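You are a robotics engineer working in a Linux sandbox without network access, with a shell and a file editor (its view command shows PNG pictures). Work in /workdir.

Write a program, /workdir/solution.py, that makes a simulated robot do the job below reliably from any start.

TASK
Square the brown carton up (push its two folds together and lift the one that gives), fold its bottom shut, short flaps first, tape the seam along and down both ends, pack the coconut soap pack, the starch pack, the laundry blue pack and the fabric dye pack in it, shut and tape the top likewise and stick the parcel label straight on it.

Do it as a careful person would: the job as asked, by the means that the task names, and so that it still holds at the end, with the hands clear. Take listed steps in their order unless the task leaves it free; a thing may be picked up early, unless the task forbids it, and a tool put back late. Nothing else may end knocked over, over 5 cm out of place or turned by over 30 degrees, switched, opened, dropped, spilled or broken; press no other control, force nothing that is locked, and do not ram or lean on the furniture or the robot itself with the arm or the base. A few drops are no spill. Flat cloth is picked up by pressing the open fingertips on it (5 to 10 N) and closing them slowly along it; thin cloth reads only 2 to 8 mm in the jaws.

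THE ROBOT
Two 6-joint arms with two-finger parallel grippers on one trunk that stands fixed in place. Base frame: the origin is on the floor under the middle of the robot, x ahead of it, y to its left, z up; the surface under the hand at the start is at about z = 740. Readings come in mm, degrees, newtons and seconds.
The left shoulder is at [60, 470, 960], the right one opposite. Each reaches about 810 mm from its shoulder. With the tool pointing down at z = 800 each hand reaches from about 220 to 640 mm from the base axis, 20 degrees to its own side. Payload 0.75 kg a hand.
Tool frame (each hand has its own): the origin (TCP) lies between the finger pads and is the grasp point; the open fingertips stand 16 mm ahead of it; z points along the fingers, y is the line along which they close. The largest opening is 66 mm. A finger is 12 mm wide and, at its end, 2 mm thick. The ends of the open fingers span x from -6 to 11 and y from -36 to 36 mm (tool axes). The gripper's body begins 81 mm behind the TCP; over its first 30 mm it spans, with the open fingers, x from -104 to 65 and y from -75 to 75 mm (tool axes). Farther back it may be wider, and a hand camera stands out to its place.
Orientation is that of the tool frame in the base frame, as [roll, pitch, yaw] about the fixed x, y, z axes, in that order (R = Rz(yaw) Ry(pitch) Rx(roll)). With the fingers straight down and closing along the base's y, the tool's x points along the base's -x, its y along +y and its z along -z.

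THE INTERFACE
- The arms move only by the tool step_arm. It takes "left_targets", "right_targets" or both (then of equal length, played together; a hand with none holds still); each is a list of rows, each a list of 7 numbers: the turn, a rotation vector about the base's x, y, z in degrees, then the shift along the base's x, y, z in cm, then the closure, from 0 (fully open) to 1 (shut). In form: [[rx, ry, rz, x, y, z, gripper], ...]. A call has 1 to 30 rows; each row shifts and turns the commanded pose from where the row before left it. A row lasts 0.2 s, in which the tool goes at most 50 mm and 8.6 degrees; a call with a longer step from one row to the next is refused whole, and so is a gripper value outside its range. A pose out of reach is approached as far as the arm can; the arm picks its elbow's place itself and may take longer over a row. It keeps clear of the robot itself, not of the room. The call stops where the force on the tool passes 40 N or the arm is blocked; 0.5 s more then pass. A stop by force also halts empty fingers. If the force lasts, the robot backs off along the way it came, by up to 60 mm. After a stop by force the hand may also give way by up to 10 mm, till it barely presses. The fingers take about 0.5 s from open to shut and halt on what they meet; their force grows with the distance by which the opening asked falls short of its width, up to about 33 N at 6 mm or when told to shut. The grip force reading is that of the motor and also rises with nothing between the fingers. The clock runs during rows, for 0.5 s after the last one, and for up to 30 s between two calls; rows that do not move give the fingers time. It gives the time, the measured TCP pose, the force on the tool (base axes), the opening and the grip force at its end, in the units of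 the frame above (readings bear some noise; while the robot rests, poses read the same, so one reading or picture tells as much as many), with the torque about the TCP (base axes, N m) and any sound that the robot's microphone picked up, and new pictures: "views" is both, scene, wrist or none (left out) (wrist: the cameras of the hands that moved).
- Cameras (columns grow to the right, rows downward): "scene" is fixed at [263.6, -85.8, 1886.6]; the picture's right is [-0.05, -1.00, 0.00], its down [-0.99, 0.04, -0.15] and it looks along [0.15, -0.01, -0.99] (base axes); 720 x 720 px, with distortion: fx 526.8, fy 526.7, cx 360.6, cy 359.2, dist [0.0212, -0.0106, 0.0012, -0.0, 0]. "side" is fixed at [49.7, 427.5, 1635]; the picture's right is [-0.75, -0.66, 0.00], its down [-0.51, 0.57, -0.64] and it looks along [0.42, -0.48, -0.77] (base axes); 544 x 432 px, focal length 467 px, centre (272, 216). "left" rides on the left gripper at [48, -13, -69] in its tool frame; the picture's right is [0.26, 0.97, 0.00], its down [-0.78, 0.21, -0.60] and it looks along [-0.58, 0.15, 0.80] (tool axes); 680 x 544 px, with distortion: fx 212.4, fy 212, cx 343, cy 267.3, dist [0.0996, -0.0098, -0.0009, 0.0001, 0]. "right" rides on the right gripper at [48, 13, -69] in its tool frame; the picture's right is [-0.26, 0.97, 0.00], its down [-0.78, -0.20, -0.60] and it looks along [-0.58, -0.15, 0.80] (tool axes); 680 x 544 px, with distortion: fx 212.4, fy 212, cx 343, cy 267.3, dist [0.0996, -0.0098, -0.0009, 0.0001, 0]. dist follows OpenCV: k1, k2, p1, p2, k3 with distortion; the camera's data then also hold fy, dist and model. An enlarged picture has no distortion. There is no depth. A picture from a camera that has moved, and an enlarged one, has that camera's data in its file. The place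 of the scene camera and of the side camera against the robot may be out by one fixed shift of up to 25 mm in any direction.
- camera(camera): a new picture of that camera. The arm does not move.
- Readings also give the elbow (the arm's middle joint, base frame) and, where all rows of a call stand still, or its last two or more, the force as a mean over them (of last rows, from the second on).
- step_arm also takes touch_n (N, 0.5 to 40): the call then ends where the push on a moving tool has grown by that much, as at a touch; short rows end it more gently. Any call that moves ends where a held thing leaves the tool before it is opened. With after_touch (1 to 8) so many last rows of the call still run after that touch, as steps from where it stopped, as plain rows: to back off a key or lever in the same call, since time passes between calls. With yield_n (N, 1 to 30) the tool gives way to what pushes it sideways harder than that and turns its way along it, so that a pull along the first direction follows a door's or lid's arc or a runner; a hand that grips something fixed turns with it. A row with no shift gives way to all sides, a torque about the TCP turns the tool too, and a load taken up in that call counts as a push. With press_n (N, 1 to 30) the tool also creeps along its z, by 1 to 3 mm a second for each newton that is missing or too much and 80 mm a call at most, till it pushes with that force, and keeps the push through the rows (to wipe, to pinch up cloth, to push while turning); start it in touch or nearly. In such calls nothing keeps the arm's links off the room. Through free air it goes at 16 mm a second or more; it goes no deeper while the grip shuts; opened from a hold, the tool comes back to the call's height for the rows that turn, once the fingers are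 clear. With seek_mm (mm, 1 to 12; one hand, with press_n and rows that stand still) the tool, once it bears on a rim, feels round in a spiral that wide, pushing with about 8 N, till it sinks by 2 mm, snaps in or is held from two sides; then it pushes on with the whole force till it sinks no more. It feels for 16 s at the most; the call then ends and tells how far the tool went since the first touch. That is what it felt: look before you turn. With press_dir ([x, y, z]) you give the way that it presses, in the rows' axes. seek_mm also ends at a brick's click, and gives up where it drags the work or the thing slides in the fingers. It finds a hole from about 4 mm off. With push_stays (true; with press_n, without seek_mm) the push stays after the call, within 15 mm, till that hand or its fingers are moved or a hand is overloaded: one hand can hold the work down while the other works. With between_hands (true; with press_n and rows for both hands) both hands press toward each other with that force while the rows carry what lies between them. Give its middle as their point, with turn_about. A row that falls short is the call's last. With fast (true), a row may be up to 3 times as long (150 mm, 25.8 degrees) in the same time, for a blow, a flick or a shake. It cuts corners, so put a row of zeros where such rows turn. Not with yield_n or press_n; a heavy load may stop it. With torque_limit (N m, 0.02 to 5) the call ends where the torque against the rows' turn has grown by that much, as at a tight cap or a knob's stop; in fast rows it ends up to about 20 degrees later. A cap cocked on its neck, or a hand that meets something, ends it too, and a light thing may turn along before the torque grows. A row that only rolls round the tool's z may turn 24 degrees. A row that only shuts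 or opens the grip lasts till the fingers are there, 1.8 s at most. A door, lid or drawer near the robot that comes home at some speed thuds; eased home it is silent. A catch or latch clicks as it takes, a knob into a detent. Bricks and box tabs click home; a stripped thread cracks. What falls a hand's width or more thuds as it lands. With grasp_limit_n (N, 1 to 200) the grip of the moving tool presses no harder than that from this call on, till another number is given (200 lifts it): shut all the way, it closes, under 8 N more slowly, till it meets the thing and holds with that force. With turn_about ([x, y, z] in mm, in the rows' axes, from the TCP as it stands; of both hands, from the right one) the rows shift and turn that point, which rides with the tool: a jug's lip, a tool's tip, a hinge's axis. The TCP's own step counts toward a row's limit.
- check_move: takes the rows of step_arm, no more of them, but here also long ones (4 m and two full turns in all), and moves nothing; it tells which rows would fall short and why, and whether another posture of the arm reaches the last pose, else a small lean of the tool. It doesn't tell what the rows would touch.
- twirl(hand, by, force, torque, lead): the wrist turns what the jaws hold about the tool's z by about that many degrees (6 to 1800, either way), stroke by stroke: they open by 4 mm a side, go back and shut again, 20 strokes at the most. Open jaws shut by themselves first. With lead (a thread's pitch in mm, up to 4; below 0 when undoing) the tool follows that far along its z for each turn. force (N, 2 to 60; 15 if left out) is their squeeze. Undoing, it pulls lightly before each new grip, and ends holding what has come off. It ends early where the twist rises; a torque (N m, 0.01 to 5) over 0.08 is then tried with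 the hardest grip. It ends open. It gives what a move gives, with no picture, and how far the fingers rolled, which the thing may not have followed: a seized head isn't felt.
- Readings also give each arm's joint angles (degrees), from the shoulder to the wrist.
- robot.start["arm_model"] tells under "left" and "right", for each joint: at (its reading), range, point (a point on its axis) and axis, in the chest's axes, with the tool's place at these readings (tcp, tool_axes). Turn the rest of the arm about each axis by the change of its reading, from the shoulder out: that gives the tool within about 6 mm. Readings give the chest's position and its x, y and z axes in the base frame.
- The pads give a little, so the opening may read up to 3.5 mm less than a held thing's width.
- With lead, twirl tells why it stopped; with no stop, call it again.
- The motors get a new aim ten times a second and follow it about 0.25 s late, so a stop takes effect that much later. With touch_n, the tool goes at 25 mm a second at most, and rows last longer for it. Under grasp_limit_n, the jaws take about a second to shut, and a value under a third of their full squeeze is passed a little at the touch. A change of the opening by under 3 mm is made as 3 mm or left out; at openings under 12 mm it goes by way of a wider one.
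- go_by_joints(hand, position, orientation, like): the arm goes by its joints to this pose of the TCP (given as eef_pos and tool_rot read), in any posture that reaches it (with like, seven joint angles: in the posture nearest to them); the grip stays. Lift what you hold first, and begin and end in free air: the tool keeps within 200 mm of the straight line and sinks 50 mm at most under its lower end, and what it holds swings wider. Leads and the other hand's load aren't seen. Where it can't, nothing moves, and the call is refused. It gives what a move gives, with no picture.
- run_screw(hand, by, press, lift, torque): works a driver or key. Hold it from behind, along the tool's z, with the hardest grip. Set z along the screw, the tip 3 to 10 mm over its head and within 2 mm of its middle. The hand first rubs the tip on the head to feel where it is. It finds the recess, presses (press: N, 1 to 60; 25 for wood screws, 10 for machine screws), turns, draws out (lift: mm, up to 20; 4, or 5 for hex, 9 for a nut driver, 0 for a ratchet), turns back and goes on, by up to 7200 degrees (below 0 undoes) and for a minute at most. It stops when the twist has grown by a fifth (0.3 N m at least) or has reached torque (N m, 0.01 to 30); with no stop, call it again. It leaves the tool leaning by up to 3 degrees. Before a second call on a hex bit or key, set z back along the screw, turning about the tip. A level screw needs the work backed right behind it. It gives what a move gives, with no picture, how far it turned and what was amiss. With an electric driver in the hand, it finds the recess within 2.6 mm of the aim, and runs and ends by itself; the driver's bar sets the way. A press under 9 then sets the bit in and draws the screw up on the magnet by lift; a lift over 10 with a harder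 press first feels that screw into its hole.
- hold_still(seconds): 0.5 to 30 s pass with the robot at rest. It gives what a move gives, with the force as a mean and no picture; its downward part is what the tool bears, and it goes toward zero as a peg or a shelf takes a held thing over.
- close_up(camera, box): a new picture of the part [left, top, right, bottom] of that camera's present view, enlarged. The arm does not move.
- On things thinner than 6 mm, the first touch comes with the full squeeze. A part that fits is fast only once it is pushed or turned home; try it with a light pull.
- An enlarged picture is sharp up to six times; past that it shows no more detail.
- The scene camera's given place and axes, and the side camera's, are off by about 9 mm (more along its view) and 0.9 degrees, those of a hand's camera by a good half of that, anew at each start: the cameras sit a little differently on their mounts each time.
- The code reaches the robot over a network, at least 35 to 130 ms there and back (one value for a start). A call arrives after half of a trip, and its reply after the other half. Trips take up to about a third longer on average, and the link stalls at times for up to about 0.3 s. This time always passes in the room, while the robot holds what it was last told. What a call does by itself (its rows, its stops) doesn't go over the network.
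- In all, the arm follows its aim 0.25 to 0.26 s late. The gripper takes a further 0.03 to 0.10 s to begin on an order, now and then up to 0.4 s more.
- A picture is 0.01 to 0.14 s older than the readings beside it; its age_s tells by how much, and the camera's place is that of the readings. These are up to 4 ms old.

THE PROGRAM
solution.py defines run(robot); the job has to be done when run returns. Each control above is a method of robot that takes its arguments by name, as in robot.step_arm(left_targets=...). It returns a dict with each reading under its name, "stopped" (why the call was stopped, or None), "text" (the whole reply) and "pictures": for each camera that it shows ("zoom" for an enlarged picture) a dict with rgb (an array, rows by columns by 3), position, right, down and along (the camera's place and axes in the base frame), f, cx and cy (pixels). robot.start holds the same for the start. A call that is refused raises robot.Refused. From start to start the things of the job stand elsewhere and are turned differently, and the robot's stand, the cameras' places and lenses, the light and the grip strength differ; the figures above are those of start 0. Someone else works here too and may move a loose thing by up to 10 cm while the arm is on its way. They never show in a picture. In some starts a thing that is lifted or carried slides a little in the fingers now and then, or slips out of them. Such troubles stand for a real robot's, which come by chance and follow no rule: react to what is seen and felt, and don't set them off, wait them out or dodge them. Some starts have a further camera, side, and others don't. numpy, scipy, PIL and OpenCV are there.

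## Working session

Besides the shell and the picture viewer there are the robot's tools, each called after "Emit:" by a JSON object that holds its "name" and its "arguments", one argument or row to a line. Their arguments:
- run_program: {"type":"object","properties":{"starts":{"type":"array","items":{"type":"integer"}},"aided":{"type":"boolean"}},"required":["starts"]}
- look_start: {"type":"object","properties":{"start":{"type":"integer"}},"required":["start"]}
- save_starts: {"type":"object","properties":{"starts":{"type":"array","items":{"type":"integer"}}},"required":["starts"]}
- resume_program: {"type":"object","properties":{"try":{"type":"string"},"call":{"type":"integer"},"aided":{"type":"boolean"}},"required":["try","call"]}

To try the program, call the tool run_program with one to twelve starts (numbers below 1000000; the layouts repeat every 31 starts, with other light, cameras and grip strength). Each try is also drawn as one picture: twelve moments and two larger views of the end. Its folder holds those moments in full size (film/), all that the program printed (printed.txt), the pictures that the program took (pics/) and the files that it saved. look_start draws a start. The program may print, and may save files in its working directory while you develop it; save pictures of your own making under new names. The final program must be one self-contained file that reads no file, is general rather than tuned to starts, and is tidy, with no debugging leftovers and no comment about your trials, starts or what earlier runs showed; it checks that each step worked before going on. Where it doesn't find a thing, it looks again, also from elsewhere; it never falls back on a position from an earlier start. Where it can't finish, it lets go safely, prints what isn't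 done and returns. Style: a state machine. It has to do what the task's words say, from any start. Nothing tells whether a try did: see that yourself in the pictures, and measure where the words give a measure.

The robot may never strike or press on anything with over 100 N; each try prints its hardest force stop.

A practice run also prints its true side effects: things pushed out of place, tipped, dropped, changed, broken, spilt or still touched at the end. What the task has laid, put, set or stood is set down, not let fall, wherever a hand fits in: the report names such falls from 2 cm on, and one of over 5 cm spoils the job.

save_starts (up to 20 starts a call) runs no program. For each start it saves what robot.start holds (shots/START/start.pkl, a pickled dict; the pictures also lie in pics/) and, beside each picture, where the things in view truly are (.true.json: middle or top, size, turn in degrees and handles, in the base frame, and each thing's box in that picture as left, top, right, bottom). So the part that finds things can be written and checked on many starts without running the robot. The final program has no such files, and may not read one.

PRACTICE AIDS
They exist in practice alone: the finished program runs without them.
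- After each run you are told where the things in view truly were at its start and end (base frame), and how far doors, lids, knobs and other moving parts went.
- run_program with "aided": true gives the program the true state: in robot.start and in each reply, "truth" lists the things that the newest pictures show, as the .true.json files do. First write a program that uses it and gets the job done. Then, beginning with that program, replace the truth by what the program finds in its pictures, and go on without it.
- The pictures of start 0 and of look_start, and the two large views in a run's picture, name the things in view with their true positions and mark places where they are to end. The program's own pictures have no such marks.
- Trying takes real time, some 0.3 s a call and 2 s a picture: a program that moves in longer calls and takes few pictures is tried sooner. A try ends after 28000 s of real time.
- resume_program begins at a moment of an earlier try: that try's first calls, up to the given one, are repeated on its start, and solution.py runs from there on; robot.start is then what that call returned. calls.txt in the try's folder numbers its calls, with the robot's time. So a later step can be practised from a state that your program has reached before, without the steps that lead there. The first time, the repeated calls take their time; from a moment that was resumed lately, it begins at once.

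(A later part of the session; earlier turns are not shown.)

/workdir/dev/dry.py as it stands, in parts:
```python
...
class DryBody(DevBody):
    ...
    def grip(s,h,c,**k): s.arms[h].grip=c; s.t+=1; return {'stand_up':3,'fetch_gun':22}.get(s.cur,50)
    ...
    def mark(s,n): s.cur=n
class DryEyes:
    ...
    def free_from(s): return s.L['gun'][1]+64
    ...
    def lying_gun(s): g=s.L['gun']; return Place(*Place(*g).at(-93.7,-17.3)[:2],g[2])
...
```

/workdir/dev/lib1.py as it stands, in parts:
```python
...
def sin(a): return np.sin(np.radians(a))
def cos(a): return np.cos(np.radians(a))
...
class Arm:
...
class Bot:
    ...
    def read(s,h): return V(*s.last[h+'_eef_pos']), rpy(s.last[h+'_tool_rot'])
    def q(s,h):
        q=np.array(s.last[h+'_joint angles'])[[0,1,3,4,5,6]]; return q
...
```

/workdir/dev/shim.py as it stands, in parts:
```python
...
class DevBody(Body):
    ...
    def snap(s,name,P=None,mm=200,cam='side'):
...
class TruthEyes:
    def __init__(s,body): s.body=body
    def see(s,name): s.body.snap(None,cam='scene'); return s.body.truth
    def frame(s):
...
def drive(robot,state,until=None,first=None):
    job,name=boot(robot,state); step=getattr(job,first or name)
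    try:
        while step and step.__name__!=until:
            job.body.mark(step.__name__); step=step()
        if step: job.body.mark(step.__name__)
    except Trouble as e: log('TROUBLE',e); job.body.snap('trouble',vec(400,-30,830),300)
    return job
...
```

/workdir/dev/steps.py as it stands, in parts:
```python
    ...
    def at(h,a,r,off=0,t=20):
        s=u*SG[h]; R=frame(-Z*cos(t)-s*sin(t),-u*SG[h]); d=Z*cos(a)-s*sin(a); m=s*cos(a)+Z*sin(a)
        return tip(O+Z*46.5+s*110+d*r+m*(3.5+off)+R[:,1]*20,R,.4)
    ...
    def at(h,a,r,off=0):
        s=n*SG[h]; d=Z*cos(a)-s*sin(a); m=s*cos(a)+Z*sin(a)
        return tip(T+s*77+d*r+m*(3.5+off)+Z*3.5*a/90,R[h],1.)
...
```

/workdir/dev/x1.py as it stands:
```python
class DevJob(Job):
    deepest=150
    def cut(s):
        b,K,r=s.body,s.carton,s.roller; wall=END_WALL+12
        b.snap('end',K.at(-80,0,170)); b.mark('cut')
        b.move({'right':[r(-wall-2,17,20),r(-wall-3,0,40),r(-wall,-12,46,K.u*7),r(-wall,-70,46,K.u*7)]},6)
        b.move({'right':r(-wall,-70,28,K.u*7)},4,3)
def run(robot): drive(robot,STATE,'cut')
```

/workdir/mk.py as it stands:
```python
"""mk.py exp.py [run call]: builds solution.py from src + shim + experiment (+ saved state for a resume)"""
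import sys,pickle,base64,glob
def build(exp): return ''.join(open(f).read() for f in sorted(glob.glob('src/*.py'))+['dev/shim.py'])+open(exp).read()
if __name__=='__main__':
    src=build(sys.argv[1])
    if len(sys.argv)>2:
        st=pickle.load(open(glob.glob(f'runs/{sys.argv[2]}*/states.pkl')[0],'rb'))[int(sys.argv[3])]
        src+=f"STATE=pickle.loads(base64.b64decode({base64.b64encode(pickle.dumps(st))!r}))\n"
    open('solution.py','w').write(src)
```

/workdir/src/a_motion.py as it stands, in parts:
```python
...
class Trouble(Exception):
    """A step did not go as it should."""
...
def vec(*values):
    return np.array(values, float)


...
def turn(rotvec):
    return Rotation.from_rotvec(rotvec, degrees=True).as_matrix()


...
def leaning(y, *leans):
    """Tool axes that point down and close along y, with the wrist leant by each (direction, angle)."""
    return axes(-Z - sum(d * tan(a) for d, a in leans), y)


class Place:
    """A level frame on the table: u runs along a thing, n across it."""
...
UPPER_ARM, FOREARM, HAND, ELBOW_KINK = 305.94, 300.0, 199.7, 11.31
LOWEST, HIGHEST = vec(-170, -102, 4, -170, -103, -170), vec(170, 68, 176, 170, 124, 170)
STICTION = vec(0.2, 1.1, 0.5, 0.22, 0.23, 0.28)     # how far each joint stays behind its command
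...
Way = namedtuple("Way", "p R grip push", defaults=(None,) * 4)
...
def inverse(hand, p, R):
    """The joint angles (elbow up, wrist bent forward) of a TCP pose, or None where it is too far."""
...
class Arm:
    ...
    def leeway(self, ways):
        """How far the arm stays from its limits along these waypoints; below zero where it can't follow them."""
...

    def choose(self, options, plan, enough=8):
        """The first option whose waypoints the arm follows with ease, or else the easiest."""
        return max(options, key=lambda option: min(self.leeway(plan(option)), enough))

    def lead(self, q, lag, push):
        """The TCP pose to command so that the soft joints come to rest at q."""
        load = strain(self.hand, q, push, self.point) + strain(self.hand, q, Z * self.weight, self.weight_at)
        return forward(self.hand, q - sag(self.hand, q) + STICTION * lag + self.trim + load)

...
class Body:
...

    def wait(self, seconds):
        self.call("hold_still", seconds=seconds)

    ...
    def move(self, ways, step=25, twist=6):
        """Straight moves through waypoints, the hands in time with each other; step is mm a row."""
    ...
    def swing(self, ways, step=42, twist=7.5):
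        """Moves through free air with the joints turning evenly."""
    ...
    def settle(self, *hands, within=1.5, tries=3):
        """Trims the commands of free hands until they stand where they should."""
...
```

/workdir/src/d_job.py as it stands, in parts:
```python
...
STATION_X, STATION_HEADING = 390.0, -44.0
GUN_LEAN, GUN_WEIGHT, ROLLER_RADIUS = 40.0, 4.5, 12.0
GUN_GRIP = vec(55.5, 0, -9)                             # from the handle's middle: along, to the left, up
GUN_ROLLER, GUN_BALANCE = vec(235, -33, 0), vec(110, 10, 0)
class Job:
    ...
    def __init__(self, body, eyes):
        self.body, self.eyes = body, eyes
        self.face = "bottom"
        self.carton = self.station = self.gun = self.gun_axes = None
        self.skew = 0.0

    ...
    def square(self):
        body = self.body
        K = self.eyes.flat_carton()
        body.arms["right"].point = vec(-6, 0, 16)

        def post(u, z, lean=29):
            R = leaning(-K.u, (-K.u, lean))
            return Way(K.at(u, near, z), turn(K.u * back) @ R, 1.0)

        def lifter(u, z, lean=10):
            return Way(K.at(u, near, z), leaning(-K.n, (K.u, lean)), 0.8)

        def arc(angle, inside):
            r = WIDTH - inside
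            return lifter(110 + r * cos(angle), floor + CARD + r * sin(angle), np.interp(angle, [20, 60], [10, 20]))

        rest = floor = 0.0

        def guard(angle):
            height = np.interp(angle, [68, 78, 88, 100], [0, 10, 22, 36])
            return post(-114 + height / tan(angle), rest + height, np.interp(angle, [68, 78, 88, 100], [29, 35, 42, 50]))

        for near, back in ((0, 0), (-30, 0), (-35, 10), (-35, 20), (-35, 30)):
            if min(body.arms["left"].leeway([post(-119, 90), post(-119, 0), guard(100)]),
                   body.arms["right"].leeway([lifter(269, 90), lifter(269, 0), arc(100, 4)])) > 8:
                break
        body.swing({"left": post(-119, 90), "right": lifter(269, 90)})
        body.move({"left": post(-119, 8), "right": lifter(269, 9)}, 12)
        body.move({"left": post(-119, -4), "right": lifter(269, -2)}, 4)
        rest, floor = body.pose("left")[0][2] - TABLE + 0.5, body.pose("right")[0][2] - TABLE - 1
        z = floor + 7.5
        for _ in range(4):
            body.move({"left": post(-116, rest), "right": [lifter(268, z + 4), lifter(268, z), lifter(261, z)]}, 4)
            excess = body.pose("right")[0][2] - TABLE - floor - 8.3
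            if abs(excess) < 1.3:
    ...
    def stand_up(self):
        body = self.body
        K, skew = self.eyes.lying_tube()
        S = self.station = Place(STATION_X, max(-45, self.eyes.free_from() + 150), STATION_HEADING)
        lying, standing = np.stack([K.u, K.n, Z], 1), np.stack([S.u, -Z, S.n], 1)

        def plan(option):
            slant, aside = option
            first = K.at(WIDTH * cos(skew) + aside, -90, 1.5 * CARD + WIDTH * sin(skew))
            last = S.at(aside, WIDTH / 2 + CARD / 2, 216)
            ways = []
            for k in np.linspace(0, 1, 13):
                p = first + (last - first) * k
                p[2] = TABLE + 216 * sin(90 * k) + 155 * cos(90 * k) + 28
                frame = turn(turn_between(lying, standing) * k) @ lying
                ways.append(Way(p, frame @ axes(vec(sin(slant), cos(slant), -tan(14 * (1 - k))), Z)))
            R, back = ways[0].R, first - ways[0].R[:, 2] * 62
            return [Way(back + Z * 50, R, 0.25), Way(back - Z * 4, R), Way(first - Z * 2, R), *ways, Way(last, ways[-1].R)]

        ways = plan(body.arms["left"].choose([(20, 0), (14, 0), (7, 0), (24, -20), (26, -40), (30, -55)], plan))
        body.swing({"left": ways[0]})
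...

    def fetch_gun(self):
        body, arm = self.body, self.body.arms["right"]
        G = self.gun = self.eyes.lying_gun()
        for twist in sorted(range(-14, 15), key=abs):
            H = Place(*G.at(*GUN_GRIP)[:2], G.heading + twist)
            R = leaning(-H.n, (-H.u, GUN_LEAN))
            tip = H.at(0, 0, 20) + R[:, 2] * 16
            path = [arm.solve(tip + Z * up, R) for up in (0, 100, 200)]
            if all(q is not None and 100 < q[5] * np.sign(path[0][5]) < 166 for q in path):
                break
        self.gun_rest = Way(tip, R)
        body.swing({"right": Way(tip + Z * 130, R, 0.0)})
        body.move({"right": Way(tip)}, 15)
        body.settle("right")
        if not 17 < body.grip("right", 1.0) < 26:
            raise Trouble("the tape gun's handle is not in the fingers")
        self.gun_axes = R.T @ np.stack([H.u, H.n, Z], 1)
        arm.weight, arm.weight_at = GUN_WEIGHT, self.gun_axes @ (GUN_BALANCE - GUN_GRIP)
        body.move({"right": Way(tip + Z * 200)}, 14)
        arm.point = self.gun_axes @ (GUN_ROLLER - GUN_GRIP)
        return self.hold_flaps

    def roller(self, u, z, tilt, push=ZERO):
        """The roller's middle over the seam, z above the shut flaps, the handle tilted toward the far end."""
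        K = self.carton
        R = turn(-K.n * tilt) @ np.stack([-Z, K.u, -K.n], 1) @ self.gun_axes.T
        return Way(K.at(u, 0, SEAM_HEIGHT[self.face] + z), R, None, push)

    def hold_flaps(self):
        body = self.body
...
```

```bash
cd /workdir; cat > /tmp/t4.py <<'E'
import sys; sys.path.insert(0,'.')
import mk
exec(mk.build('dev/x1.py'))
np.set_printoptions(precision=0)
a=Arm('right')
for ln in (15,25,33,40,50):
  print('lean',ln)
  for g in ((455,-390,7),(431,-407,-3),(460,-410,10),(487,-321,-10),(450,-186,0),(495,-274,14)):
    G=Place(*Place(*g).at(-93.7,-17.3)[:2],g[2]); H=Place(*G.at(*GUN_GRIP)[:2],G.heading); R=leaning(-H.n,(-H.u,ln)); p=H.at(0,0,20)
    Q=[inverse('right',p+Z*z,R) for z in (0,60,130,200)]
    print('  ',g,Q[0],*[q[3:] for q in Q[1:]])
E
python3 /tmp/t4.py
```

```text
lean 15
   (455, -390, 7) [  10.   22.  129.   -3.   14. -175.] [  -2.   25. -176.] [  -1.   39. -177.] [  -1.   53. -177.]
   (431, -407, -3) [  10.   19.  135.  -17.   11. -150.] [  -8.   24. -159.] [  -5.   39. -163.] [  -4.   53. -165.]
   (460, -410, 10) [  5.  22. 129.   5.  14. 170.] [  3.  26. 172.] [  2.  39. 174.] [  2.  53. 174.]
   (487, -321, -10) [  24.   28.  117.  -21.   24. -128.] [ -15.   34. -134.] [ -12.   46. -139.] [ -10.   58. -142.]
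   (450, -186, 0) [  42.   32.  108.  -20.   30. -122.] [ -16.   39. -127.] [ -13.   50. -131.] [ -11.   62. -134.]
   (495, -274, 14) [  24.   30.  112.   -7.   23. -164.] [  -5.   32. -166.] [  -4.   44. -168.] [  -3.   57. -169.]
lean 25
   (455, -390, 7) [  10.   21.  136. -153.    3.  -24.] [  -7.   10. -171.] [  -3.   25. -175.] [  -2.   40. -176.]
   (431, -407, -3) [  12.   19.  142. -129.    8.  -38.] [ -36.   11. -131.] [ -14.   26. -154.] [  -9.   42. -159.]
   (460, -410, 10) [  4.  22. 135. 128.   3.  46.] [ 13.  11. 162.] [  5.  26. 170.] [  4.  41. 172.]
   (487, -321, -10) [ 27.  27. 123. -57.  18. -90.] [ -37.   25. -111.] [ -26.   36. -125.] [ -20.   48. -132.]
   (450, -186, 0) [ 45.  31. 114. -47.  24. -93.] [ -35.   31. -106.] [ -27.   41. -117.] [ -22.   53. -124.]
   (495, -274, 14) [  25.   28.  120.  -33.    9. -138.] [ -15.   18. -155.] [  -9.   30. -162.] [  -7.   43. -165.]
lean 33
   (455, -390, 7) [  10.   22.  141. -174.   16.   -3.] [-150.    3.  -27.] [  -7.   14. -170.] [  -3.   30. -174.]
   (431, -407, -3) [  13.   21.  146. -154.   21.  -10.] [-114.   10.  -52.] [ -33.   17. -135.] [ -17.   32. -152.]
   (460, -410, 10) [  4.  23. 140. 168.  16.   7.] [127.   4.  48.] [ 14.  14. 162.] [  7.  30. 169.]
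   (487, -321, -10) [ 29.  28. 127. -93.  20. -52.] [-66.  22. -81.] [ -43.   30. -106.] [ -32.   41. -121.]
   (450, -186, 0) [ 48.  31. 118. -74.  25. -65.] [-57.  29. -84.] [ -42.   37. -101.] [ -33.   47. -113.]
   (495, -274, 14) [  26.   28.  125. -132.    9.  -38.] [ -55.    8. -115.] [ -20.   19. -151.] [ -12.   32. -160.]
lean 40
   (455, -390, 7) [  10.   25.  145. -176.   29.   -1.] [-172.   15.   -5.] [ -41.    3. -137.] [  -6.   20. -171.]
   (431, -407, -3) [  15.   24.  150. -159.   34.   -4.] [-144.   20.  -20.] [-73.  12. -93.] [ -29.   24. -140.]
   (460, -410, 10) [  3.  25. 144. 171.  29.   3.] [164.  15.  11.] [ 57.   5. 118.] [ 12.  20. 163.]
   (487, -321, -10) [  32.   29.  130. -112.   27.  -31.] [-91.  25. -55.] [-63.  29. -85.] [ -45.   37. -107.]
   (450, -186, 0) [ 50.  33. 120. -92.  30. -45.] [-76.  31. -64.] [-58.  35. -85.] [ -46.   44. -101.]
   (495, -274, 14) [  27.   29.  129. -155.   19.  -14.] [-131.   11.  -39.] [ -50.   11. -121.] [ -22.   22. -150.]
lean 50
   (455, -390, 7) [  11.   30.  148. -176.   49.   -0.] [-175.   34.   -2.] [-169.   15.   -8.] [ -35.    5. -143.]
   (431, -407, -3) [  17.   31.  153. -161.   53.    1.] [-155.   38.   -7.] [-131.   20.  -34.] [ -67.   17. -101.]
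   (460, -410, 10) [  3.  30. 147. 172.  48.   0.] [170.  34.   4.] [158.  15.  16.] [ 53.   7. 122.]
   (487, -321, -10) [  35.   33.  133. -124.   41.  -16.] [-112.   36.  -31.] [-91.  33. -56.] [-69.  35. -83.]
   (450, -186, 0) [  53.   36.  123. -108.   40.  -27.] [-96.  38. -41.] [-80.  39. -61.] [-65.  43. -81.]
   (495, -274, 14) [  28.   33.  133. -162.   36.   -6.] [-156.   26.  -13.] [-133.   14.  -37.] [ -64.   12. -108.]
```

```bash
cd /workdir; cat > /tmp/t5.py <<'E'
import sys; sys.path.insert(0,'.')
import mk
exec(mk.build('dev/x1.py'))
np.set_printoptions(precision=0)
a=Arm('left')
for c in ((395,128,-65),(425,113,-79),(425,93,-76)):
  K=Place(*c)
  for back in (-20,0,10,20,30):
    def post(u,z,lean=29): return Way(K.at(u,-30,z),turn(K.u*back)@leaning(-K.u,(-K.u,lean)))
    W=[post(-119,90),post(-119,0),post(-120,36,50),post(-10,36,50),post(-150,190,50)]
    print(c,back,*[inverse('left',w.p-w.R[:,2]*16,w.R)[2:] for w in W])
E
python3 /tmp/t5.py
```

```text
(395, 128, -65) -20 [131.  56.  41.  10.] [132.  77.  34. -16.] [143. 109.  49. -52.] [125. 113.  40. -38.] [144.  72.  51.  -4.]
(395, 128, -65) 0 [139.  50.  18.  15.] [140. 119.  16. -57.] [150. 138.  44. -84.] [130. 142.  32. -73.] [149.  76.  33. -15.]
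(395, 128, -65) 10 [142.  26.   6.  40.] [ 143.  169.   15. -105.] [ 152.  154.   47. -101.] [132. 161.  32. -95.] [152.  83.  22. -25.]
(395, 128, -65) 20 [144. -91.   9. 158.] [ 145. -157.   23. -135.] [ 154.  170.   52. -115.] [ 133.  179.   35. -115.] [155. 105.  12. -50.]
(395, 128, -65) 30 [ 146. -106.   22.  173.] [ 145. -140.   34. -148.] [ 155. -177.   60. -127.] [ 134. -167.   42. -131.] [ 158.  176.   10. -123.]
(425, 113, -79) -20 [113.  44.  55.   7.] [113.  52.  46.  -6.] [123.  79.  54. -34.] [109.  85.  48. -22.] [123.  61.  66.  -7.]
(425, 113, -79) 0 [125.  46.  33.  -0.] [126.  72.  24. -30.] [133. 100.  44. -65.] [118. 106.  35. -53.] [132.  67.  51. -24.]
(425, 113, -79) 10 [131.  51.  20.  -7.] [131. 105.  16. -63.] [137. 115.  42. -84.] [122. 123.  32. -75.] [136.  73.  43. -35.]
(425, 113, -79) 20 [136.  73.   8. -31.] [ 136.  155.   18. -114.] [ 141.  131.   44. -104.] [126. 142.  33. -98.] [141.  83.  36. -50.]
(425, 113, -79) 30 [ 141. -172.    9. -146.] [ 140. -177.   29. -141.] [ 144.  145.   50. -122.] [ 128.  159.   38. -119.] [146.  99.  32. -71.]
(425, 93, -76) -20 [114.  46.  52.  11.] [114.  56.  43.  -3.] [125.  87.  50. -35.] [109.  90.  44. -22.] [126.  65.  60.  -5.]
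(425, 93, -76) 0 [125.  45.  29.   7.] [125.  76.  21. -26.] [134. 109.  41. -67.] [117. 112.  32. -54.] [134.  70.  44. -21.]
(425, 93, -76) 10 [130.  45.  17.   5.] [130. 114.  13. -65.] [138. 126.  40. -87.] [120. 131.  29. -77.] [138.  77.  36. -32.]
(425, 93, -76) 20 [134.  49.   3.   1.] [ 134.  171.   16. -122.] [ 141.  142.   43. -106.] [ 123.  152.   31. -101.] [142.  89.  29. -49.]
(425, 93, -76) 30 [ 138. -137.   11. -174.] [ 137. -164.   27. -146.] [ 144.  157.   49. -124.] [ 125.  169.   36. -122.] [146. 111.  24. -76.]
```

```bash
cd /workdir; python3 - <<'E'
p='src/a_motion.py'; s=open(p).read()
a=s.index("    def choose(self"); b=s.index("    def lead(self")
s=s[:a]+s[b:]
s=s.replace('''    def wait(self, seconds):''','''    def choose(self, options, plan, enough=6):
        """The first option whose waypoints the hands follow with ease, or else the easiest."""
        def ease(option):
            return min(enough, *[self.arms[hand].leeway(ways) for hand, ways in plan(option).items()])
        return max(options, key=ease)

    def wait(self, seconds):''')
s=s.replace("vec(-170, -102, 4, -170, -103, -170), vec(170, 68, 176, 170, 124, 170)","vec(-172, -102, 4, -172, -103, -172), vec(172, 68, 176, 172, 124, 172)")
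open(p,'w').write(s)
p='src/d_job.py'; s=open(p).read()
s=s.replace('''        def post(u, z, lean=29):
            R = leaning(-K.u, (-K.u, lean))
            return Way(K.at(u, near, z), turn(K.u * back) @ R, 1.0)

        def lifter(u, z, lean=10):
            return Way(K.at(u, near, z), leaning(-K.n, (K.u, lean)), 0.8)
''','''        def post(u, z, lean=29):
            return Way(K.at(u, near, z), turn(K.u * back) @ leaning(-K.u, (-K.u, lean)), 1.0)

        def lifter(u, z, lean=10):
            return Way(K.at(u, near, z), leaning(-K.n, (K.u, lean)), 0.8)
''')
a=s.index("        for near, back in"); b=s.index('        body.swing({"left": post(-119, 90)')
s=s[:a]+'''        def trial(option):
            nonlocal near, back
            near, back = option
            return {"left": [post(-119, 90), post(-119, 0), guard(100)],
                    "right": [lifter(269, 90), lifter(269, 0), arc(100, 4)]}

        near, back = body.choose([(0, 0), (-30, 0), (0, -15), (-35, 10), (-35, 20), (-35, 30)], trial)
'''+s[b:]
s=s.replace("        rest = floor = 0.0\n\n","")
s=s.replace('''        body.arms["right"].point = vec(-6, 0, 16)
''','''        body.arms["right"].point = vec(-6, 0, 16)
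        near = back = rest = floor = 0.0
''')
s=s.replace('''            return [Way(back + Z * 50, R, 0.25), Way(back - Z * 4, R), Way(first - Z * 2, R), *ways, Way(last, ways[-1].R)]

        ways = plan(body.arms["left"].choose([(20, 0), (14, 0), (7, 0), (24, -20), (26, -40), (30, -55)], plan))''','''            return {"left": [Way(back + Z * 50, R, 0.25), Way(back - Z * 4, R), Way(first - Z * 2, R), *ways,
                             Way(last, ways[-1].R)]}

        ways = plan(body.choose([(20, 0), (14, 0), (7, 0), (24, -20), (26, -40), (30, -55)], plan))["left"]''')
a=s.index("        for twist in sorted"); b=s.index('        self.gun_rest')
s=s[:a]+'''
        def plan(twist):
            H = Place(*G.at(*GUN_GRIP)[:2], G.heading + twist)
            R = leaning(-H.n, (-H.u, GUN_LEAN))
            return {"right": [Way(H.at(0, 0, 20 + up) + R[:, 2] * 16, R) for up in (0, 100, 200)]}

        twist = body.choose(sorted(range(-16, 17), key=abs), plan, 1.5)
        H = Place(*G.at(*GUN_GRIP)[:2], G.heading + twist)
        tip, R = plan(twist)["right"][0][:2]
'''+s[b:]
s=s.replace("40.0, 4.5, 12.0","15.0, 4.5, 12.0")
s=s.replace('''        S = self.station = Place(STATION_X, max(-45, self.eyes.free_from() + 150), STATION_HEADING)
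''','''        S = self.station
''')
s=s.replace('''        near = back = rest''','''        self.station = Place(STATION_X, np.interp(K.centre[1], [-60, 150], [-62, 0]), STATION_HEADING)
        near = back = rest''')
open(p,'w').write(s)
E
time python3 dev/dry.py dev/x1.py
```

```text
0 tape bottom the right arm can't go straight to [394. -65. 931.]
1 tape bottom the right arm can't go straight to [394. -65. 931.]
2 tape bottom the right arm can't go straight to [394. -45. 931.]
3 tape bottom the right arm can't go straight to [394. -50. 931.]
4 tape bottom the right arm can't go straight to [394. -36. 931.]
5 tape bottom the right arm can't go straight to [466. -93. 931.]
6 tape bottom the right arm can't go straight to [394. -32. 931.]
7 tape bottom the right arm can't go straight to [394. -42. 931.]
8 tape bottom the right arm can't go straight to [466. -91. 931.]
9 tape bottom the right arm can't go straight to [466. -74. 931.]
10 tape bottom the right arm can't go straight to [466. -91. 931.]
11 tape bottom the right arm can't go straight to [394. -37. 931.]
12 tape bottom the right arm can't go straight to [394. -65. 931.]
13 tape bottom the right arm can't go straight to [394. -45. 931.]
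14 tape bottom the right arm can't go straight to [466. -77. 931.]
15 tape bottom the right arm can't go straight to [394. -51. 931.]
16 tape bottom the right arm can't go straight to [394. -60. 931.]
17 tape bottom the right arm can't go straight to [394. -51. 931.]
18 tape bottom the right arm can't go straight to [394. -27. 931.]
19 tape bottom the right arm can't go straight to [394. -65. 931.]
20 tape bottom the right arm can't go straight to [466. -85. 931.]
21 tape bottom the right arm can't go straight to [394. -52. 931.]
22 tape bottom the right arm can't go straight to [394. -25. 931.]
23 tape bottom the right arm can't go straight to [466. -90. 931.]
24 tape bottom the right arm can't go straight to [394. -64. 931.]
25 tape bottom the right arm can't go straight to [466. -80. 931.]
26 tape bottom the right arm can't go straight to [394. -51. 931.]
27 tape bottom the right arm can't go straight to [466. -91. 931.]
28 tape bottom the right arm can't go straight to [394. -25. 931.]
29 tape bottom the right arm can't go straight to [394. -36. 931.]
30 tape bottom the right arm can't go straight to [394. -36. 931.]
t 145.80000000000004
square reach 592(20) marg 7(11) q5 14(25) gap 194(16) low 41(11)
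stand_up reach 584(1) marg 7(11) q5 19(11) gap 174(12) low 9(24)
fold_short_flaps reach 592(9) marg 25(1) q5 49(1) gap -1(1) low 179(0)
fold_long_flaps reach 576(9) marg 24(9) q5 32(9) gap 22(10) low 207(1)
fetch_gun reach 445(25) marg 2(12) q5 11(19) gap 463(25) low -16(2)
hold_flaps reach 446(1) marg 36(1) q5 17(9) gap 184(25) low 171(12)
tape reach 485(9) marg 6(12) q5 17(9) gap 137(9) low 106(1)
real	0m11.530s
user	0m11.664s
sys	0m0.036s
```

```bash
cd /workdir; cat > /tmp/t2.py <<'E'
import sys; sys.path.insert(0,'.')
import mk
exec(mk.build('dev/x1.py'))
a=Arm('right')
wall=125.5
np.set_printoptions(precision=0)
for sg,ln,hd in ((-1,15,-44),(-1,22,-44),(-1,28,-44),(-1,33,-44)):
  R0=leaning(Y*sg,(-X,ln)); G=R0.T; a.point=G@(GUN_ROLLER-GUN_GRIP)
  print(sg,ln,hd)
  for y,top in ((-60,179),(0,179),(-60,105),(0,105)):
        K=Place(390,y,hd)
        def r(u,z,tilt): return Way(K.at(u,0,top+z),turn(-K.n*tilt)@np.stack([-Z,K.u,-K.n],1)@G.T)
        W=[r(wall+18,-60,-8),r(wall,17,0),r(106,12,10),r(50,12,10),r(0,12,10),r(-104,12,10),r(-wall,0,40),r(-wall,-70,46)]
        Q=[inverse('right',w.p-w.R@a.point,w.R) for w in W]
        print('  ',*[q[3:5] if q is not None else None for q in Q],int(max(np.linalg.norm(w.p-w.R@(a.point+Z*HAND)-SHOULDER['right']) for w in W)))
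E
python3 /tmp/t2.py
```

```text
-1 15 -44
   [118.  30.] [96. 18.] [123.   7.] [-139.    5.] [-107.   12.] [-91.  27.] [-91.  49.] [-100.   54.] 477
   [125.  23.] [93. 10.] [-147.    2.] [-99.   9.] [-92.  16.] [-83.  29.] [-84.  50.] [-93.  53.] 534
   [133.  38.] [130.  23.] [162.  19.] [-169.   18.] [-146.   21.] [-116.   30.] [-101.   51.] [-107.   56.] 464
   [142.  32.] [144.  17.] [-175.   15.] [-147.   17.] [-129.   21.] [-105.   30.] [-94.  50.] [-100.   54.] 524
-1 22 -44
   [95. 26.] [59. 19.] [24.  8.] [-34.   9.] [-57.  15.] [-68.  29.] [-80.  54.] [-88.  57.] 498
   [95. 19.] [40. 15.] [-18.  10.] [-47.  15.] [-57.  21.] [-63.  33.] [-74.  56.] [-82.  58.] 555
   [118.  30.] [102.  17.] [151.   7.] [-141.    8.] [-113.   14.] [-93.  27.] [-88.  53.] [-95.  57.] 481
   [125.  24.] [102.  10.] [-140.    5.] [-106.   11.] [-95.  17.] [-83.  29.] [-82.  54.] [-88.  57.] 541
-1 28 -44
   [74. 27.] [38. 25.] [ 5. 17.] [-21.  19.] [-37.  23.] [-52.  34.] [-71.  59.] [-80.  61.] 517
   [67. 21.] [23. 23.] [-13.  20.] [-30.  23.] [-40.  28.] [-49.  39.] [-66.  63.] [-74.  63.] 573
   [100.  26.] [67. 17.] [23.  4.] [-61.   7.] [-72.  14.] [-72.  28.] [-79.  56.] [-86.  59.] 498
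   [101.  19.] [48. 12.] [-35.   8.] [-59.  13.] [-64.  20.] [-65.  32.] [-73.  59.] [-79.  61.] 558
-1 33 -44
   [58. 30.] [28. 31.] [-0. 25.] [-17.  27.] [-29.  30.] [-43.  40.] [-66.  65.] [-73.  65.] 533
   [49. 25.] [16. 31.] [-12.  28.] [-24.  31.] [-32.  35.] [-41.  45.] [-61.  71.] [-68.  69.] 589
   [81. 25.] [44. 20.] [-0. 12.] [-32.  14.] [-48.  19.] [-57.  31.] [-72.  60.] [-78.  62.] 512
   [76. 19.] [27. 18.] [-21.  15.] [-39.  20.] [-47.  25.] [-52.  36.] [-66.  64.] [-72.  65.] 572
```

```bash
cd /workdir; python3 - <<'E'
p='src/d_job.py'; s=open(p).read()
a=s.index("    def fetch_gun"); b=s.index('    def roller')
s=s[:a]+'''    def fetch_gun(self):
        """Grips the handle lightly and raises it, so that the gun swings in the jaws with its nose on the table."""
        body, arm = self.body, self.body.arms["right"]
        G = self.eyes.lying_gun()

        def plan(twist):
            H = Place(*G.at(*GUN_GRIP)[:2], G.heading + twist)
            ways = []
            for droop, lean in zip(np.linspace(0, GUN_ANGLE, 5), np.linspace(GUN_LEAN, 0, 5)):
                R = leaning(-H.n, (-H.u, lean))
                ways.append(Way(H.at(GUN_NOSE) + turn(H.n * droop) @ (Z * 20 - H.u * GUN_NOSE) + R[:, 2] * 16, R))
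            return {"right": [Way(ways[0].p + Z * 120, ways[0].R), *ways, Way(ways[-1].p + Z * 110, R)]}

        self.gun_ways = above, flat, *raised, lifted = plan(body.choose(sorted(range(-16, 17), key=abs), plan, 1.5))["right"]
        body.swing({"right": above._replace(grip=0.0)})
        body.move({"right": flat}, 15)
        body.settle("right")
        if not 17 < body.grip("right", 1.0, grasp_limit_n=12) < 26:
            raise Trouble("the tape gun's handle is not in the fingers")
        self.gun_axes = np.stack([vec(cos(GUN_ANGLE), 0, sin(GUN_ANGLE)), -Y, vec(sin(GUN_ANGLE), 0, -cos(GUN_ANGLE))], 1)
        arm.weight, arm.weight_at = GUN_WEIGHT * 0.75, ZERO
        body.move({"right": raised}, 10)
        body.grip("right", 1.0, grasp_limit_n=200)
        arm.weight, arm.weight_at = GUN_WEIGHT, self.gun_axes @ (GUN_BALANCE - GUN_GRIP)
        body.move({"right": lifted}, 14)
        arm.point = self.gun_axes @ (GUN_ROLLER - GUN_GRIP)
        return self.hold_flaps

'''+s[b:]
s=s.replace("GUN_LEAN, GUN_WEIGHT, ROLLER_RADIUS = 15.0, 4.5, 12.0","GUN_LEAN, GUN_ANGLE = 15.0, 35.0                        # of the fingers toward the nose: picking up, and in use\nGUN_WEIGHT, GUN_NOSE, ROLLER_RADIUS = 4.5, 191.0, 12.0")
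s=s.replace("self.gun = self.gun_axes = None","self.gun_ways = self.gun_axes = None")
open(p,'w').write(s)
p='dev/shim.py'; s=open(p).read()
s=s.replace("            job.body.mark(step.__name__); step=step()\n","            job.body.mark(step.__name__); step=step()\n")
s=s.replace("    def see(s,name): s.body.snap(None,cam='scene'); return s.body.truth","    def see(s,name): s.body.snap(name,vec(420,-60,800),330,cam='scene'); return s.body.truth")
open(p,'w').write(s)
E
python3 - <<'E'
import sys; sys.path.insert(0,'/workdir'); import os; os.chdir('/workdir')
import mk
exec(mk.build('dev/x1.py'))
R=leaning(-Y,(-X,35)); print(R.T.round(2)); G=np.stack([vec(cos(GUN_ANGLE), 0, sin(GUN_ANGLE)), -Y, vec(sin(GUN_ANGLE), 0, -cos(GUN_ANGLE))], 1); print(G.round(2))
E
time python3 dev/dry.py dev/x1.py
```

```text
[[ 0.8  0.   0.6]
 [-0.  -1.   0. ]
 [ 0.6 -0.  -0.8]]
[[ 0.8 -0.   0.6]
 [ 0.  -1.   0. ]
 [ 0.6 -0.  -0.8]]
t 171.10000000000002
square reach 592(20) marg 7(11) q5 14(25) gap 194(16) low 41(11)
stand_up reach 584(1) marg 7(11) q5 19(11) gap 174(12) low 9(24)
fold_short_flaps reach 592(9) marg 25(1) q5 49(1) gap -1(1) low 179(0)
fold_long_flaps reach 576(9) marg 24(9) q5 32(9) gap 22(10) low 207(1)
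fetch_gun reach 532(27) marg 2(19) q5 11(19) gap 472(25) low -54(0)
hold_flaps reach 446(1) marg 36(1) q5 17(9) gap 219(25) low 115(3)
tape reach 544(9) marg 8(28) q5 17(9) gap 15(10) low 106(2)
cut reach 602(9) marg 12(9) q5 45(1) gap 10(1) low 96(7)
real	0m15.531s
user	0m15.613s
sys	0m0.099s
```

```bash
cd /workdir; python3 mk.py dev/x1.py
```

```text
(no output)
```

Emit:
{"name": "run_program", "arguments": {
  "starts": [0,4,15],
  "aided": true
}}

```text
start 0: the program crashed; ended at 3 s after 2 calls; force stops 0; side effects: none; picture: runs/033_start0/film.png
truly, at the start (base frame, mm): brown carton middle [407.0, -59.0, 742.0], turned -99.0 degrees; coconut soap pack middle [347.0, 238.0, 762.0], turned 37.0 degrees; brown carton inside top [363.0, -53.0, 818.0], turned -99.0 degrees; starch pack middle [400.0, 168.0, 761.0], turned 37.0 degrees; laundry blue pack middle [449.0, 315.0, 759.0], turned 37.0 degrees; fabric dye pack middle [502.0, 245.0, 758.0], turned 37.0 degrees; parcel label middle [483.0, -575.0, 815.0], turned -115.0 degrees; goods tray middle [425.0, 241.0, 745.0], turned -53.0 degrees; brown carton back bottom flap middle [296.0, -194.0, 751.0], turned to 0.0 degrees (shut 90.0, open 0.0); brown carton back wall middle [384.0, -208.0, 751.0], turned to 178.0 degrees (shut 90.0, open 0.0); brown carton front bottom flap middle [319.0, -46.0, 742.0], turned to 0.0 degrees (shut 90.0, open 0.0); brown carton left bottom flap middle [328.0, -12.0, 748.0], turned to 0.0 degrees (shut 90.0, open 0.0); brown carton left wall middle [412.0, -25.0, 748.0], turned to 2.0 degrees (shut 90.0, open 0.0); brown carton back top flap middle [472.0, -221.0, 751.0], turned to 0.0 degrees (shut 90.0, open 0.0); brown carton front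 top flap middle [495.0, -73.0, 742.0], turned to 0.0 degrees (shut 90.0, open 0.0); brown carton left top flap middle [496.0, -38.0, 748.0], turned to 0.0 degrees (shut 90.0, open 0.0)
truly, at the end (base frame, mm): brown carton middle [407.0, -59.0, 742.0], turned -99.0 degrees; coconut soap pack middle [347.0, 238.0, 762.0], turned 37.0 degrees; brown carton inside top [363.0, -53.0, 818.0], turned -99.0 degrees; starch pack middle [400.0, 168.0, 761.0], turned 37.0 degrees; laundry blue pack middle [449.0, 315.0, 759.0], turned 37.0 degrees; fabric dye pack middle [502.0, 245.0, 758.0], turned 37.0 degrees; parcel label middle [483.0, -575.0, 815.0], turned -115.0 degrees; orange t-shirt middle [404.0, 584.0, 776.0], its own corners (two of the hem, then the upper outer ends) [[325.0, 580.0, 745.0], [397.0, 588.0, 745.0], [453.0, 486.0, 745.0], [349.0, 661.0, 745.0]], the middle of its top edge [488.0, 561.0, 749.0], 20% lying open; blue tape gun middle [468.0, -410.0, 769.0], turned -3.0 degrees; white wash basket middle [401.0, 575.0, 780.0], turned -90.0 degrees; label feeder middle [506.0, -586.0, 777.0], turned -115.0 degrees; brown carton right wall middle [379.0, -242.0, 744.0], turned to 2.0 degrees (shut 90.0, open 0.0); brown carton right top flap middle [463.0, -255.0, 744.0], turned to -0.0 degrees (shut 90.0, open 0.0); goods tray middle [425.0, 241.0, 745.0], turned -53.0 degrees; brown carton right bottom flap middle [295.0, -229.0, 744.0], turned to -0.0 degrees (shut 90.0, open 0.0); brown carton back wall middle [384.0, -208.0, 751.0], turned to 178.0 degrees (shut 90.0, open 0.0)
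truly, parts that move: brown carton back bottom flap turns from 90 (shut) to 0 (open) degrees: 0 at the start, 0 to 0 on the way, 0 at the end; brown carton back wall turns from 90 (shut) to 0 (open) degrees: 178 at the start, 178 to 178 on the way, 178 at the end; brown carton front bottom flap turns from 90 (shut) to 0 (open) degrees: 0 at the start, 0 to 0 on the way, 0 at the end; brown carton left bottom flap turns from 90 (shut) to 0 (open) degrees: 0 at the start, 0 to 0 on the way, 0 at the end; brown carton left wall turns from 90 (shut) to 0 (open) degrees: 2 at the start, 2 to 2 on the way, 2 at the end; brown carton back top flap turns from 90 (shut) to 0 (open) degrees: 0 at the start, 0 to 0 on the way, 0 at the end; brown carton front top flap turns from 90 (shut) to 0 (open) degrees: 0 at the start, 0 to 0 on the way, 0 at the end; brown carton left top flap turns from 90 (shut) to 0 (open) degrees: 0 at the start, 0 to 0 on the way, 0 at the end
Traceback (most recent call last):
  File "solution.py", line 714, in run
    def run(robot): drive(robot,STATE,'cut')
                    ~~~~~^^^^^^^^^^^^^^^^^^^
  File "solution.py", line 702, in drive
    job.body.mark(step.__name__); step=step()
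    ~~~~~~~~~~~~~^^^^^^^^^^^^^^^
  File "solution.py", line 640, in mark
    s.states[s.n]=(name,pickle.dumps(s.job)); pickle.dump(s.states,open('states.pkl','wb')); log(f'== {name} @{s.n} t{s.reading["t"]:.0f}')
                        ~~~~~~~~~~~~^^^^^^^
_pickle.PicklingError: Can't pickle <class '<run_path>.DevJob'>: import of module '<run_path>' failed

start 4: the program crashed; ended at 3 s after 2 calls; force stops 0; side effects: none; picture: runs/033_start4/film.png
truly, at the start (base frame, mm): brown carton middle [446.0, 40.0, 742.0], turned -90.0 degrees; coconut soap pack middle [499.0, 308.0, 762.0], turned 55.0 degrees; brown carton inside top [401.0, 40.0, 818.0], turned -90.0 degrees; starch pack middle [572.0, 259.0, 761.0], turned 55.0 degrees; laundry blue pack middle [572.0, 414.0, 759.0], turned 55.0 degrees; fabric dye pack middle [644.0, 364.0, 758.0], turned 55.0 degrees; parcel label middle [420.0, -472.0, 815.0], turned -90.0 degrees; brown carton back bottom flap middle [357.0, -110.0, 751.0], turned to 0.0 degrees (shut 90.0, open 0.0); brown carton back wall middle [446.0, -110.0, 751.0], turned to 178.0 degrees (shut 90.0, open 0.0); brown carton front bottom flap middle [357.0, 40.0, 742.0], turned to 0.0 degrees (shut 90.0, open 0.0); brown carton left bottom flap middle [361.0, 75.0, 748.0], turned to 0.0 degrees (shut 90.0, open 0.0); brown carton left wall middle [446.0, 75.0, 748.0], turned to 2.0 degrees (shut 90.0, open 0.0); brown carton back top flap middle [535.0, -110.0, 751.0], turned to 0.0 degrees (shut 90.0, open 0.0); goods tray middle [572.0, 336.0, 745.0], turned -35.0 degrees; brown carton left top flap middle [531.0, 75.0, 748.0], turned to 0.0 degrees (shut 90.0, open 0.0); brown carton front top flap middle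 [535.0, 40.0, 742.0], turned to 0.0 degrees (shut 90.0, open 0.0)
truly, at the end (base frame, mm): brown carton middle [446.0, 40.0, 742.0], turned -90.0 degrees; coconut soap pack middle [499.0, 308.0, 762.0], turned 55.0 degrees; brown carton inside top [401.0, 40.0, 818.0], turned -90.0 degrees; starch pack middle [572.0, 259.0, 761.0], turned 55.0 degrees; laundry blue pack middle [572.0, 414.0, 759.0], turned 55.0 degrees; fabric dye pack middle [644.0, 364.0, 758.0], turned 55.0 degrees; parcel label middle [420.0, -472.0, 815.0], turned -90.0 degrees; label feeder middle [446.0, -472.0, 777.0], turned -90.0 degrees; blue tape gun middle [451.0, -314.0, 769.0], turned 0.0 degrees; orange t-shirt middle [404.0, 684.0, 776.0], its own corners (two of the hem, then the upper outer ends) [[325.0, 680.0, 745.0], [397.0, 688.0, 745.0], [453.0, 586.0, 745.0], [349.0, 761.0, 745.0]], the middle of its top edge [488.0, 661.0, 749.0], 20% lying open; white wash basket middle [401.0, 675.0, 780.0], turned -90.0 degrees; goods tray middle [572.0, 336.0, 745.0], turned -35.0 degrees; brown carton right bottom flap middle [361.0, -145.0, 744.0], turned to -0.0 degrees (shut 90.0, open 0.0)
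truly, parts that move: brown carton back bottom flap turns from 90 (shut) to 0 (open) degrees: 0 at the start, 0 to 0 on the way, 0 at the end; brown carton back wall turns from 90 (shut) to 0 (open) degrees: 178 at the start, 178 to 178 on the way, 178 at the end; brown carton front bottom flap turns from 90 (shut) to 0 (open) degrees: 0 at the start, 0 to 0 on the way, 0 at the end; brown carton left bottom flap turns from 90 (shut) to 0 (open) degrees: 0 at the start, 0 to 0 on the way, 0 at the end; brown carton left wall turns from 90 (shut) to 0 (open) degrees: 2 at the start, 2 to 2 on the way, 2 at the end; brown carton back top flap turns from 90 (shut) to 0 (open) degrees: 0 at the start, 0 to 0 on the way, 0 at the end; brown carton left top flap turns from 90 (shut) to 0 (open) degrees: 0 at the start, 0 to 0 on the way, 0 at the end; brown carton front top flap turns from 90 (shut) to 0 (open) degrees: 0 at the start, 0 to 0 on the way, 0 at the end
Traceback (most recent call last):
  File "solution.py", line 714, in run
    def run(robot): drive(robot,STATE,'cut')
                    ~~~~~^^^^^^^^^^^^^^^^^^^
  File "solution.py", line 702, in drive
    job.body.mark(step.__name__); step=step()
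    ~~~~~~~~~~~~~^^^^^^^^^^^^^^^
  File "solution.py", line 640, in mark
    s.states[s.n]=(name,pickle.dumps(s.job)); pickle.dump(s.states,open('states.pkl','wb')); log(f'== {name} @{s.n} t{s.reading["t"]:.0f}')
                        ~~~~~~~~~~~~^^^^^^^
_pickle.PicklingError: Can't pickle <class '<run_path>.DevJob'>: import of module '<run_path>' failed

start 15: the program crashed; ended at 3 s after 2 calls; force stops 0; side effects: none; picture: runs/033_start15/film.png
truly, at the start (base frame, mm): brown carton middle [446.0, -10.0, 742.0], turned -90.0 degrees; coconut soap pack middle [427.0, 347.0, 762.0], turned -34.0 degrees; brown carton inside top [401.0, -10.0, 818.0], turned -90.0 degrees; starch pack middle [377.0, 274.0, 761.0], turned -34.0 degrees; laundry blue pack middle [533.0, 274.0, 759.0], turned -34.0 degrees; fabric dye pack middle [483.0, 202.0, 758.0], turned -34.0 degrees; parcel label middle [420.0, -522.0, 815.0], turned -90.0 degrees; brown carton back bottom flap middle [357.0, -160.0, 751.0], turned to 0.0 degrees (shut 90.0, open 0.0); brown carton back wall middle [446.0, -160.0, 751.0], turned to 178.0 degrees (shut 90.0, open 0.0); brown carton front bottom flap middle [357.0, -10.0, 742.0], turned to 0.0 degrees (shut 90.0, open 0.0); brown carton left bottom flap middle [361.0, 25.0, 748.0], turned to 0.0 degrees (shut 90.0, open 0.0); goods tray middle [455.0, 274.0, 745.0], turned -124.0 degrees; brown carton left wall middle [446.0, 25.0, 748.0], turned to 2.0 degrees (shut 90.0, open 0.0); brown carton back top flap middle [535.0, -160.0, 751.0], turned to 0.0 degrees (shut 90.0, open 0.0); brown carton front top flap middle [535.0, -10.0, 742.0], turned to 0.0 degrees (shut 90.0, open 0.0); brown carton left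 top flap middle [531.0, 25.0, 748.0], turned to 0.0 degrees (shut 90.0, open 0.0)
truly, at the end (base frame, mm): brown carton middle [446.0, -10.0, 742.0], turned -90.0 degrees; coconut soap pack middle [427.0, 347.0, 762.0], turned -34.0 degrees; brown carton inside top [401.0, -10.0, 818.0], turned -90.0 degrees; starch pack middle [377.0, 274.0, 761.0], turned -34.0 degrees; laundry blue pack middle [533.0, 274.0, 759.0], turned -34.0 degrees; fabric dye pack middle [483.0, 202.0, 758.0], turned -34.0 degrees; parcel label middle [420.0, -522.0, 815.0], turned -90.0 degrees; label feeder middle [446.0, -522.0, 777.0], turned -90.0 degrees; blue tape gun middle [451.0, -364.0, 769.0], turned 0.0 degrees; orange t-shirt middle [404.0, 634.0, 776.0], its own corners (two of the hem, then the upper outer ends) [[325.0, 630.0, 745.0], [397.0, 638.0, 745.0], [453.0, 536.0, 745.0], [349.0, 711.0, 745.0]], the middle of its top edge [488.0, 611.0, 749.0], 20% lying open; white wash basket middle [401.0, 625.0, 780.0], turned -90.0 degrees; goods tray middle [455.0, 274.0, 745.0], turned -124.0 degrees; brown carton right bottom flap middle [361.0, -195.0, 744.0], turned to -0.0 degrees (shut 90.0, open 0.0); brown carton right wall middle [446.0, -195.0, 744.0], turned to 2.0 degrees (shut 90.0, open 0.0); brown carton back bottom flap middle [357.0, -160.0, 751.0], turned to 0.0 degrees (shut 90.0, open 0.0); brown carton back wall middle [446.0, -160.0, 751.0], turned to 178.0 degrees (shut 90.0, open 0.0)
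truly, parts that move: brown carton back bottom flap turns from 90 (shut) to 0 (open) degrees: 0 at the start, 0 to 0 on the way, 0 at the end; brown carton back wall turns from 90 (shut) to 0 (open) degrees: 178 at the start, 178 to 178 on the way, 178 at the end; brown carton front bottom flap turns from 90 (shut) to 0 (open) degrees: 0 at the start, 0 to 0 on the way, 0 at the end; brown carton left bottom flap turns from 90 (shut) to 0 (open) degrees: 0 at the start, 0 to 0 on the way, 0 at the end; brown carton left wall turns from 90 (shut) to 0 (open) degrees: 2 at the start, 2 to 2 on the way, 2 at the end; brown carton back top flap turns from 90 (shut) to 0 (open) degrees: 0 at the start, 0 to 0 on the way, 0 at the end; brown carton front top flap turns from 90 (shut) to 0 (open) degrees: 0 at the start, 0 to 0 on the way, 0 at the end; brown carton left top flap turns from 90 (shut) to 0 (open) degrees: 0 at the start, 0 to 0 on the way, 0 at the end
Traceback (most recent call last):
  File "solution.py", line 714, in run
    def run(robot): drive(robot,STATE,'cut')
                    ~~~~~^^^^^^^^^^^^^^^^^^^
  File "solution.py", line 702, in drive
    job.body.mark(step.__name__); step=step()
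    ~~~~~~~~~~~~~^^^^^^^^^^^^^^^
  File "solution.py", line 640, in mark
    s.states[s.n]=(name,pickle.dumps(s.job)); pickle.dump(s.states,open('states.pkl','wb')); log(f'== {name} @{s.n} t{s.reading["t"]:.0f}')
                        ~~~~~~~~~~~~^^^^^^^
_pickle.PicklingError: Can't pickle <class '<run_path>.DevJob'>: import of module '<run_path>' failed
```

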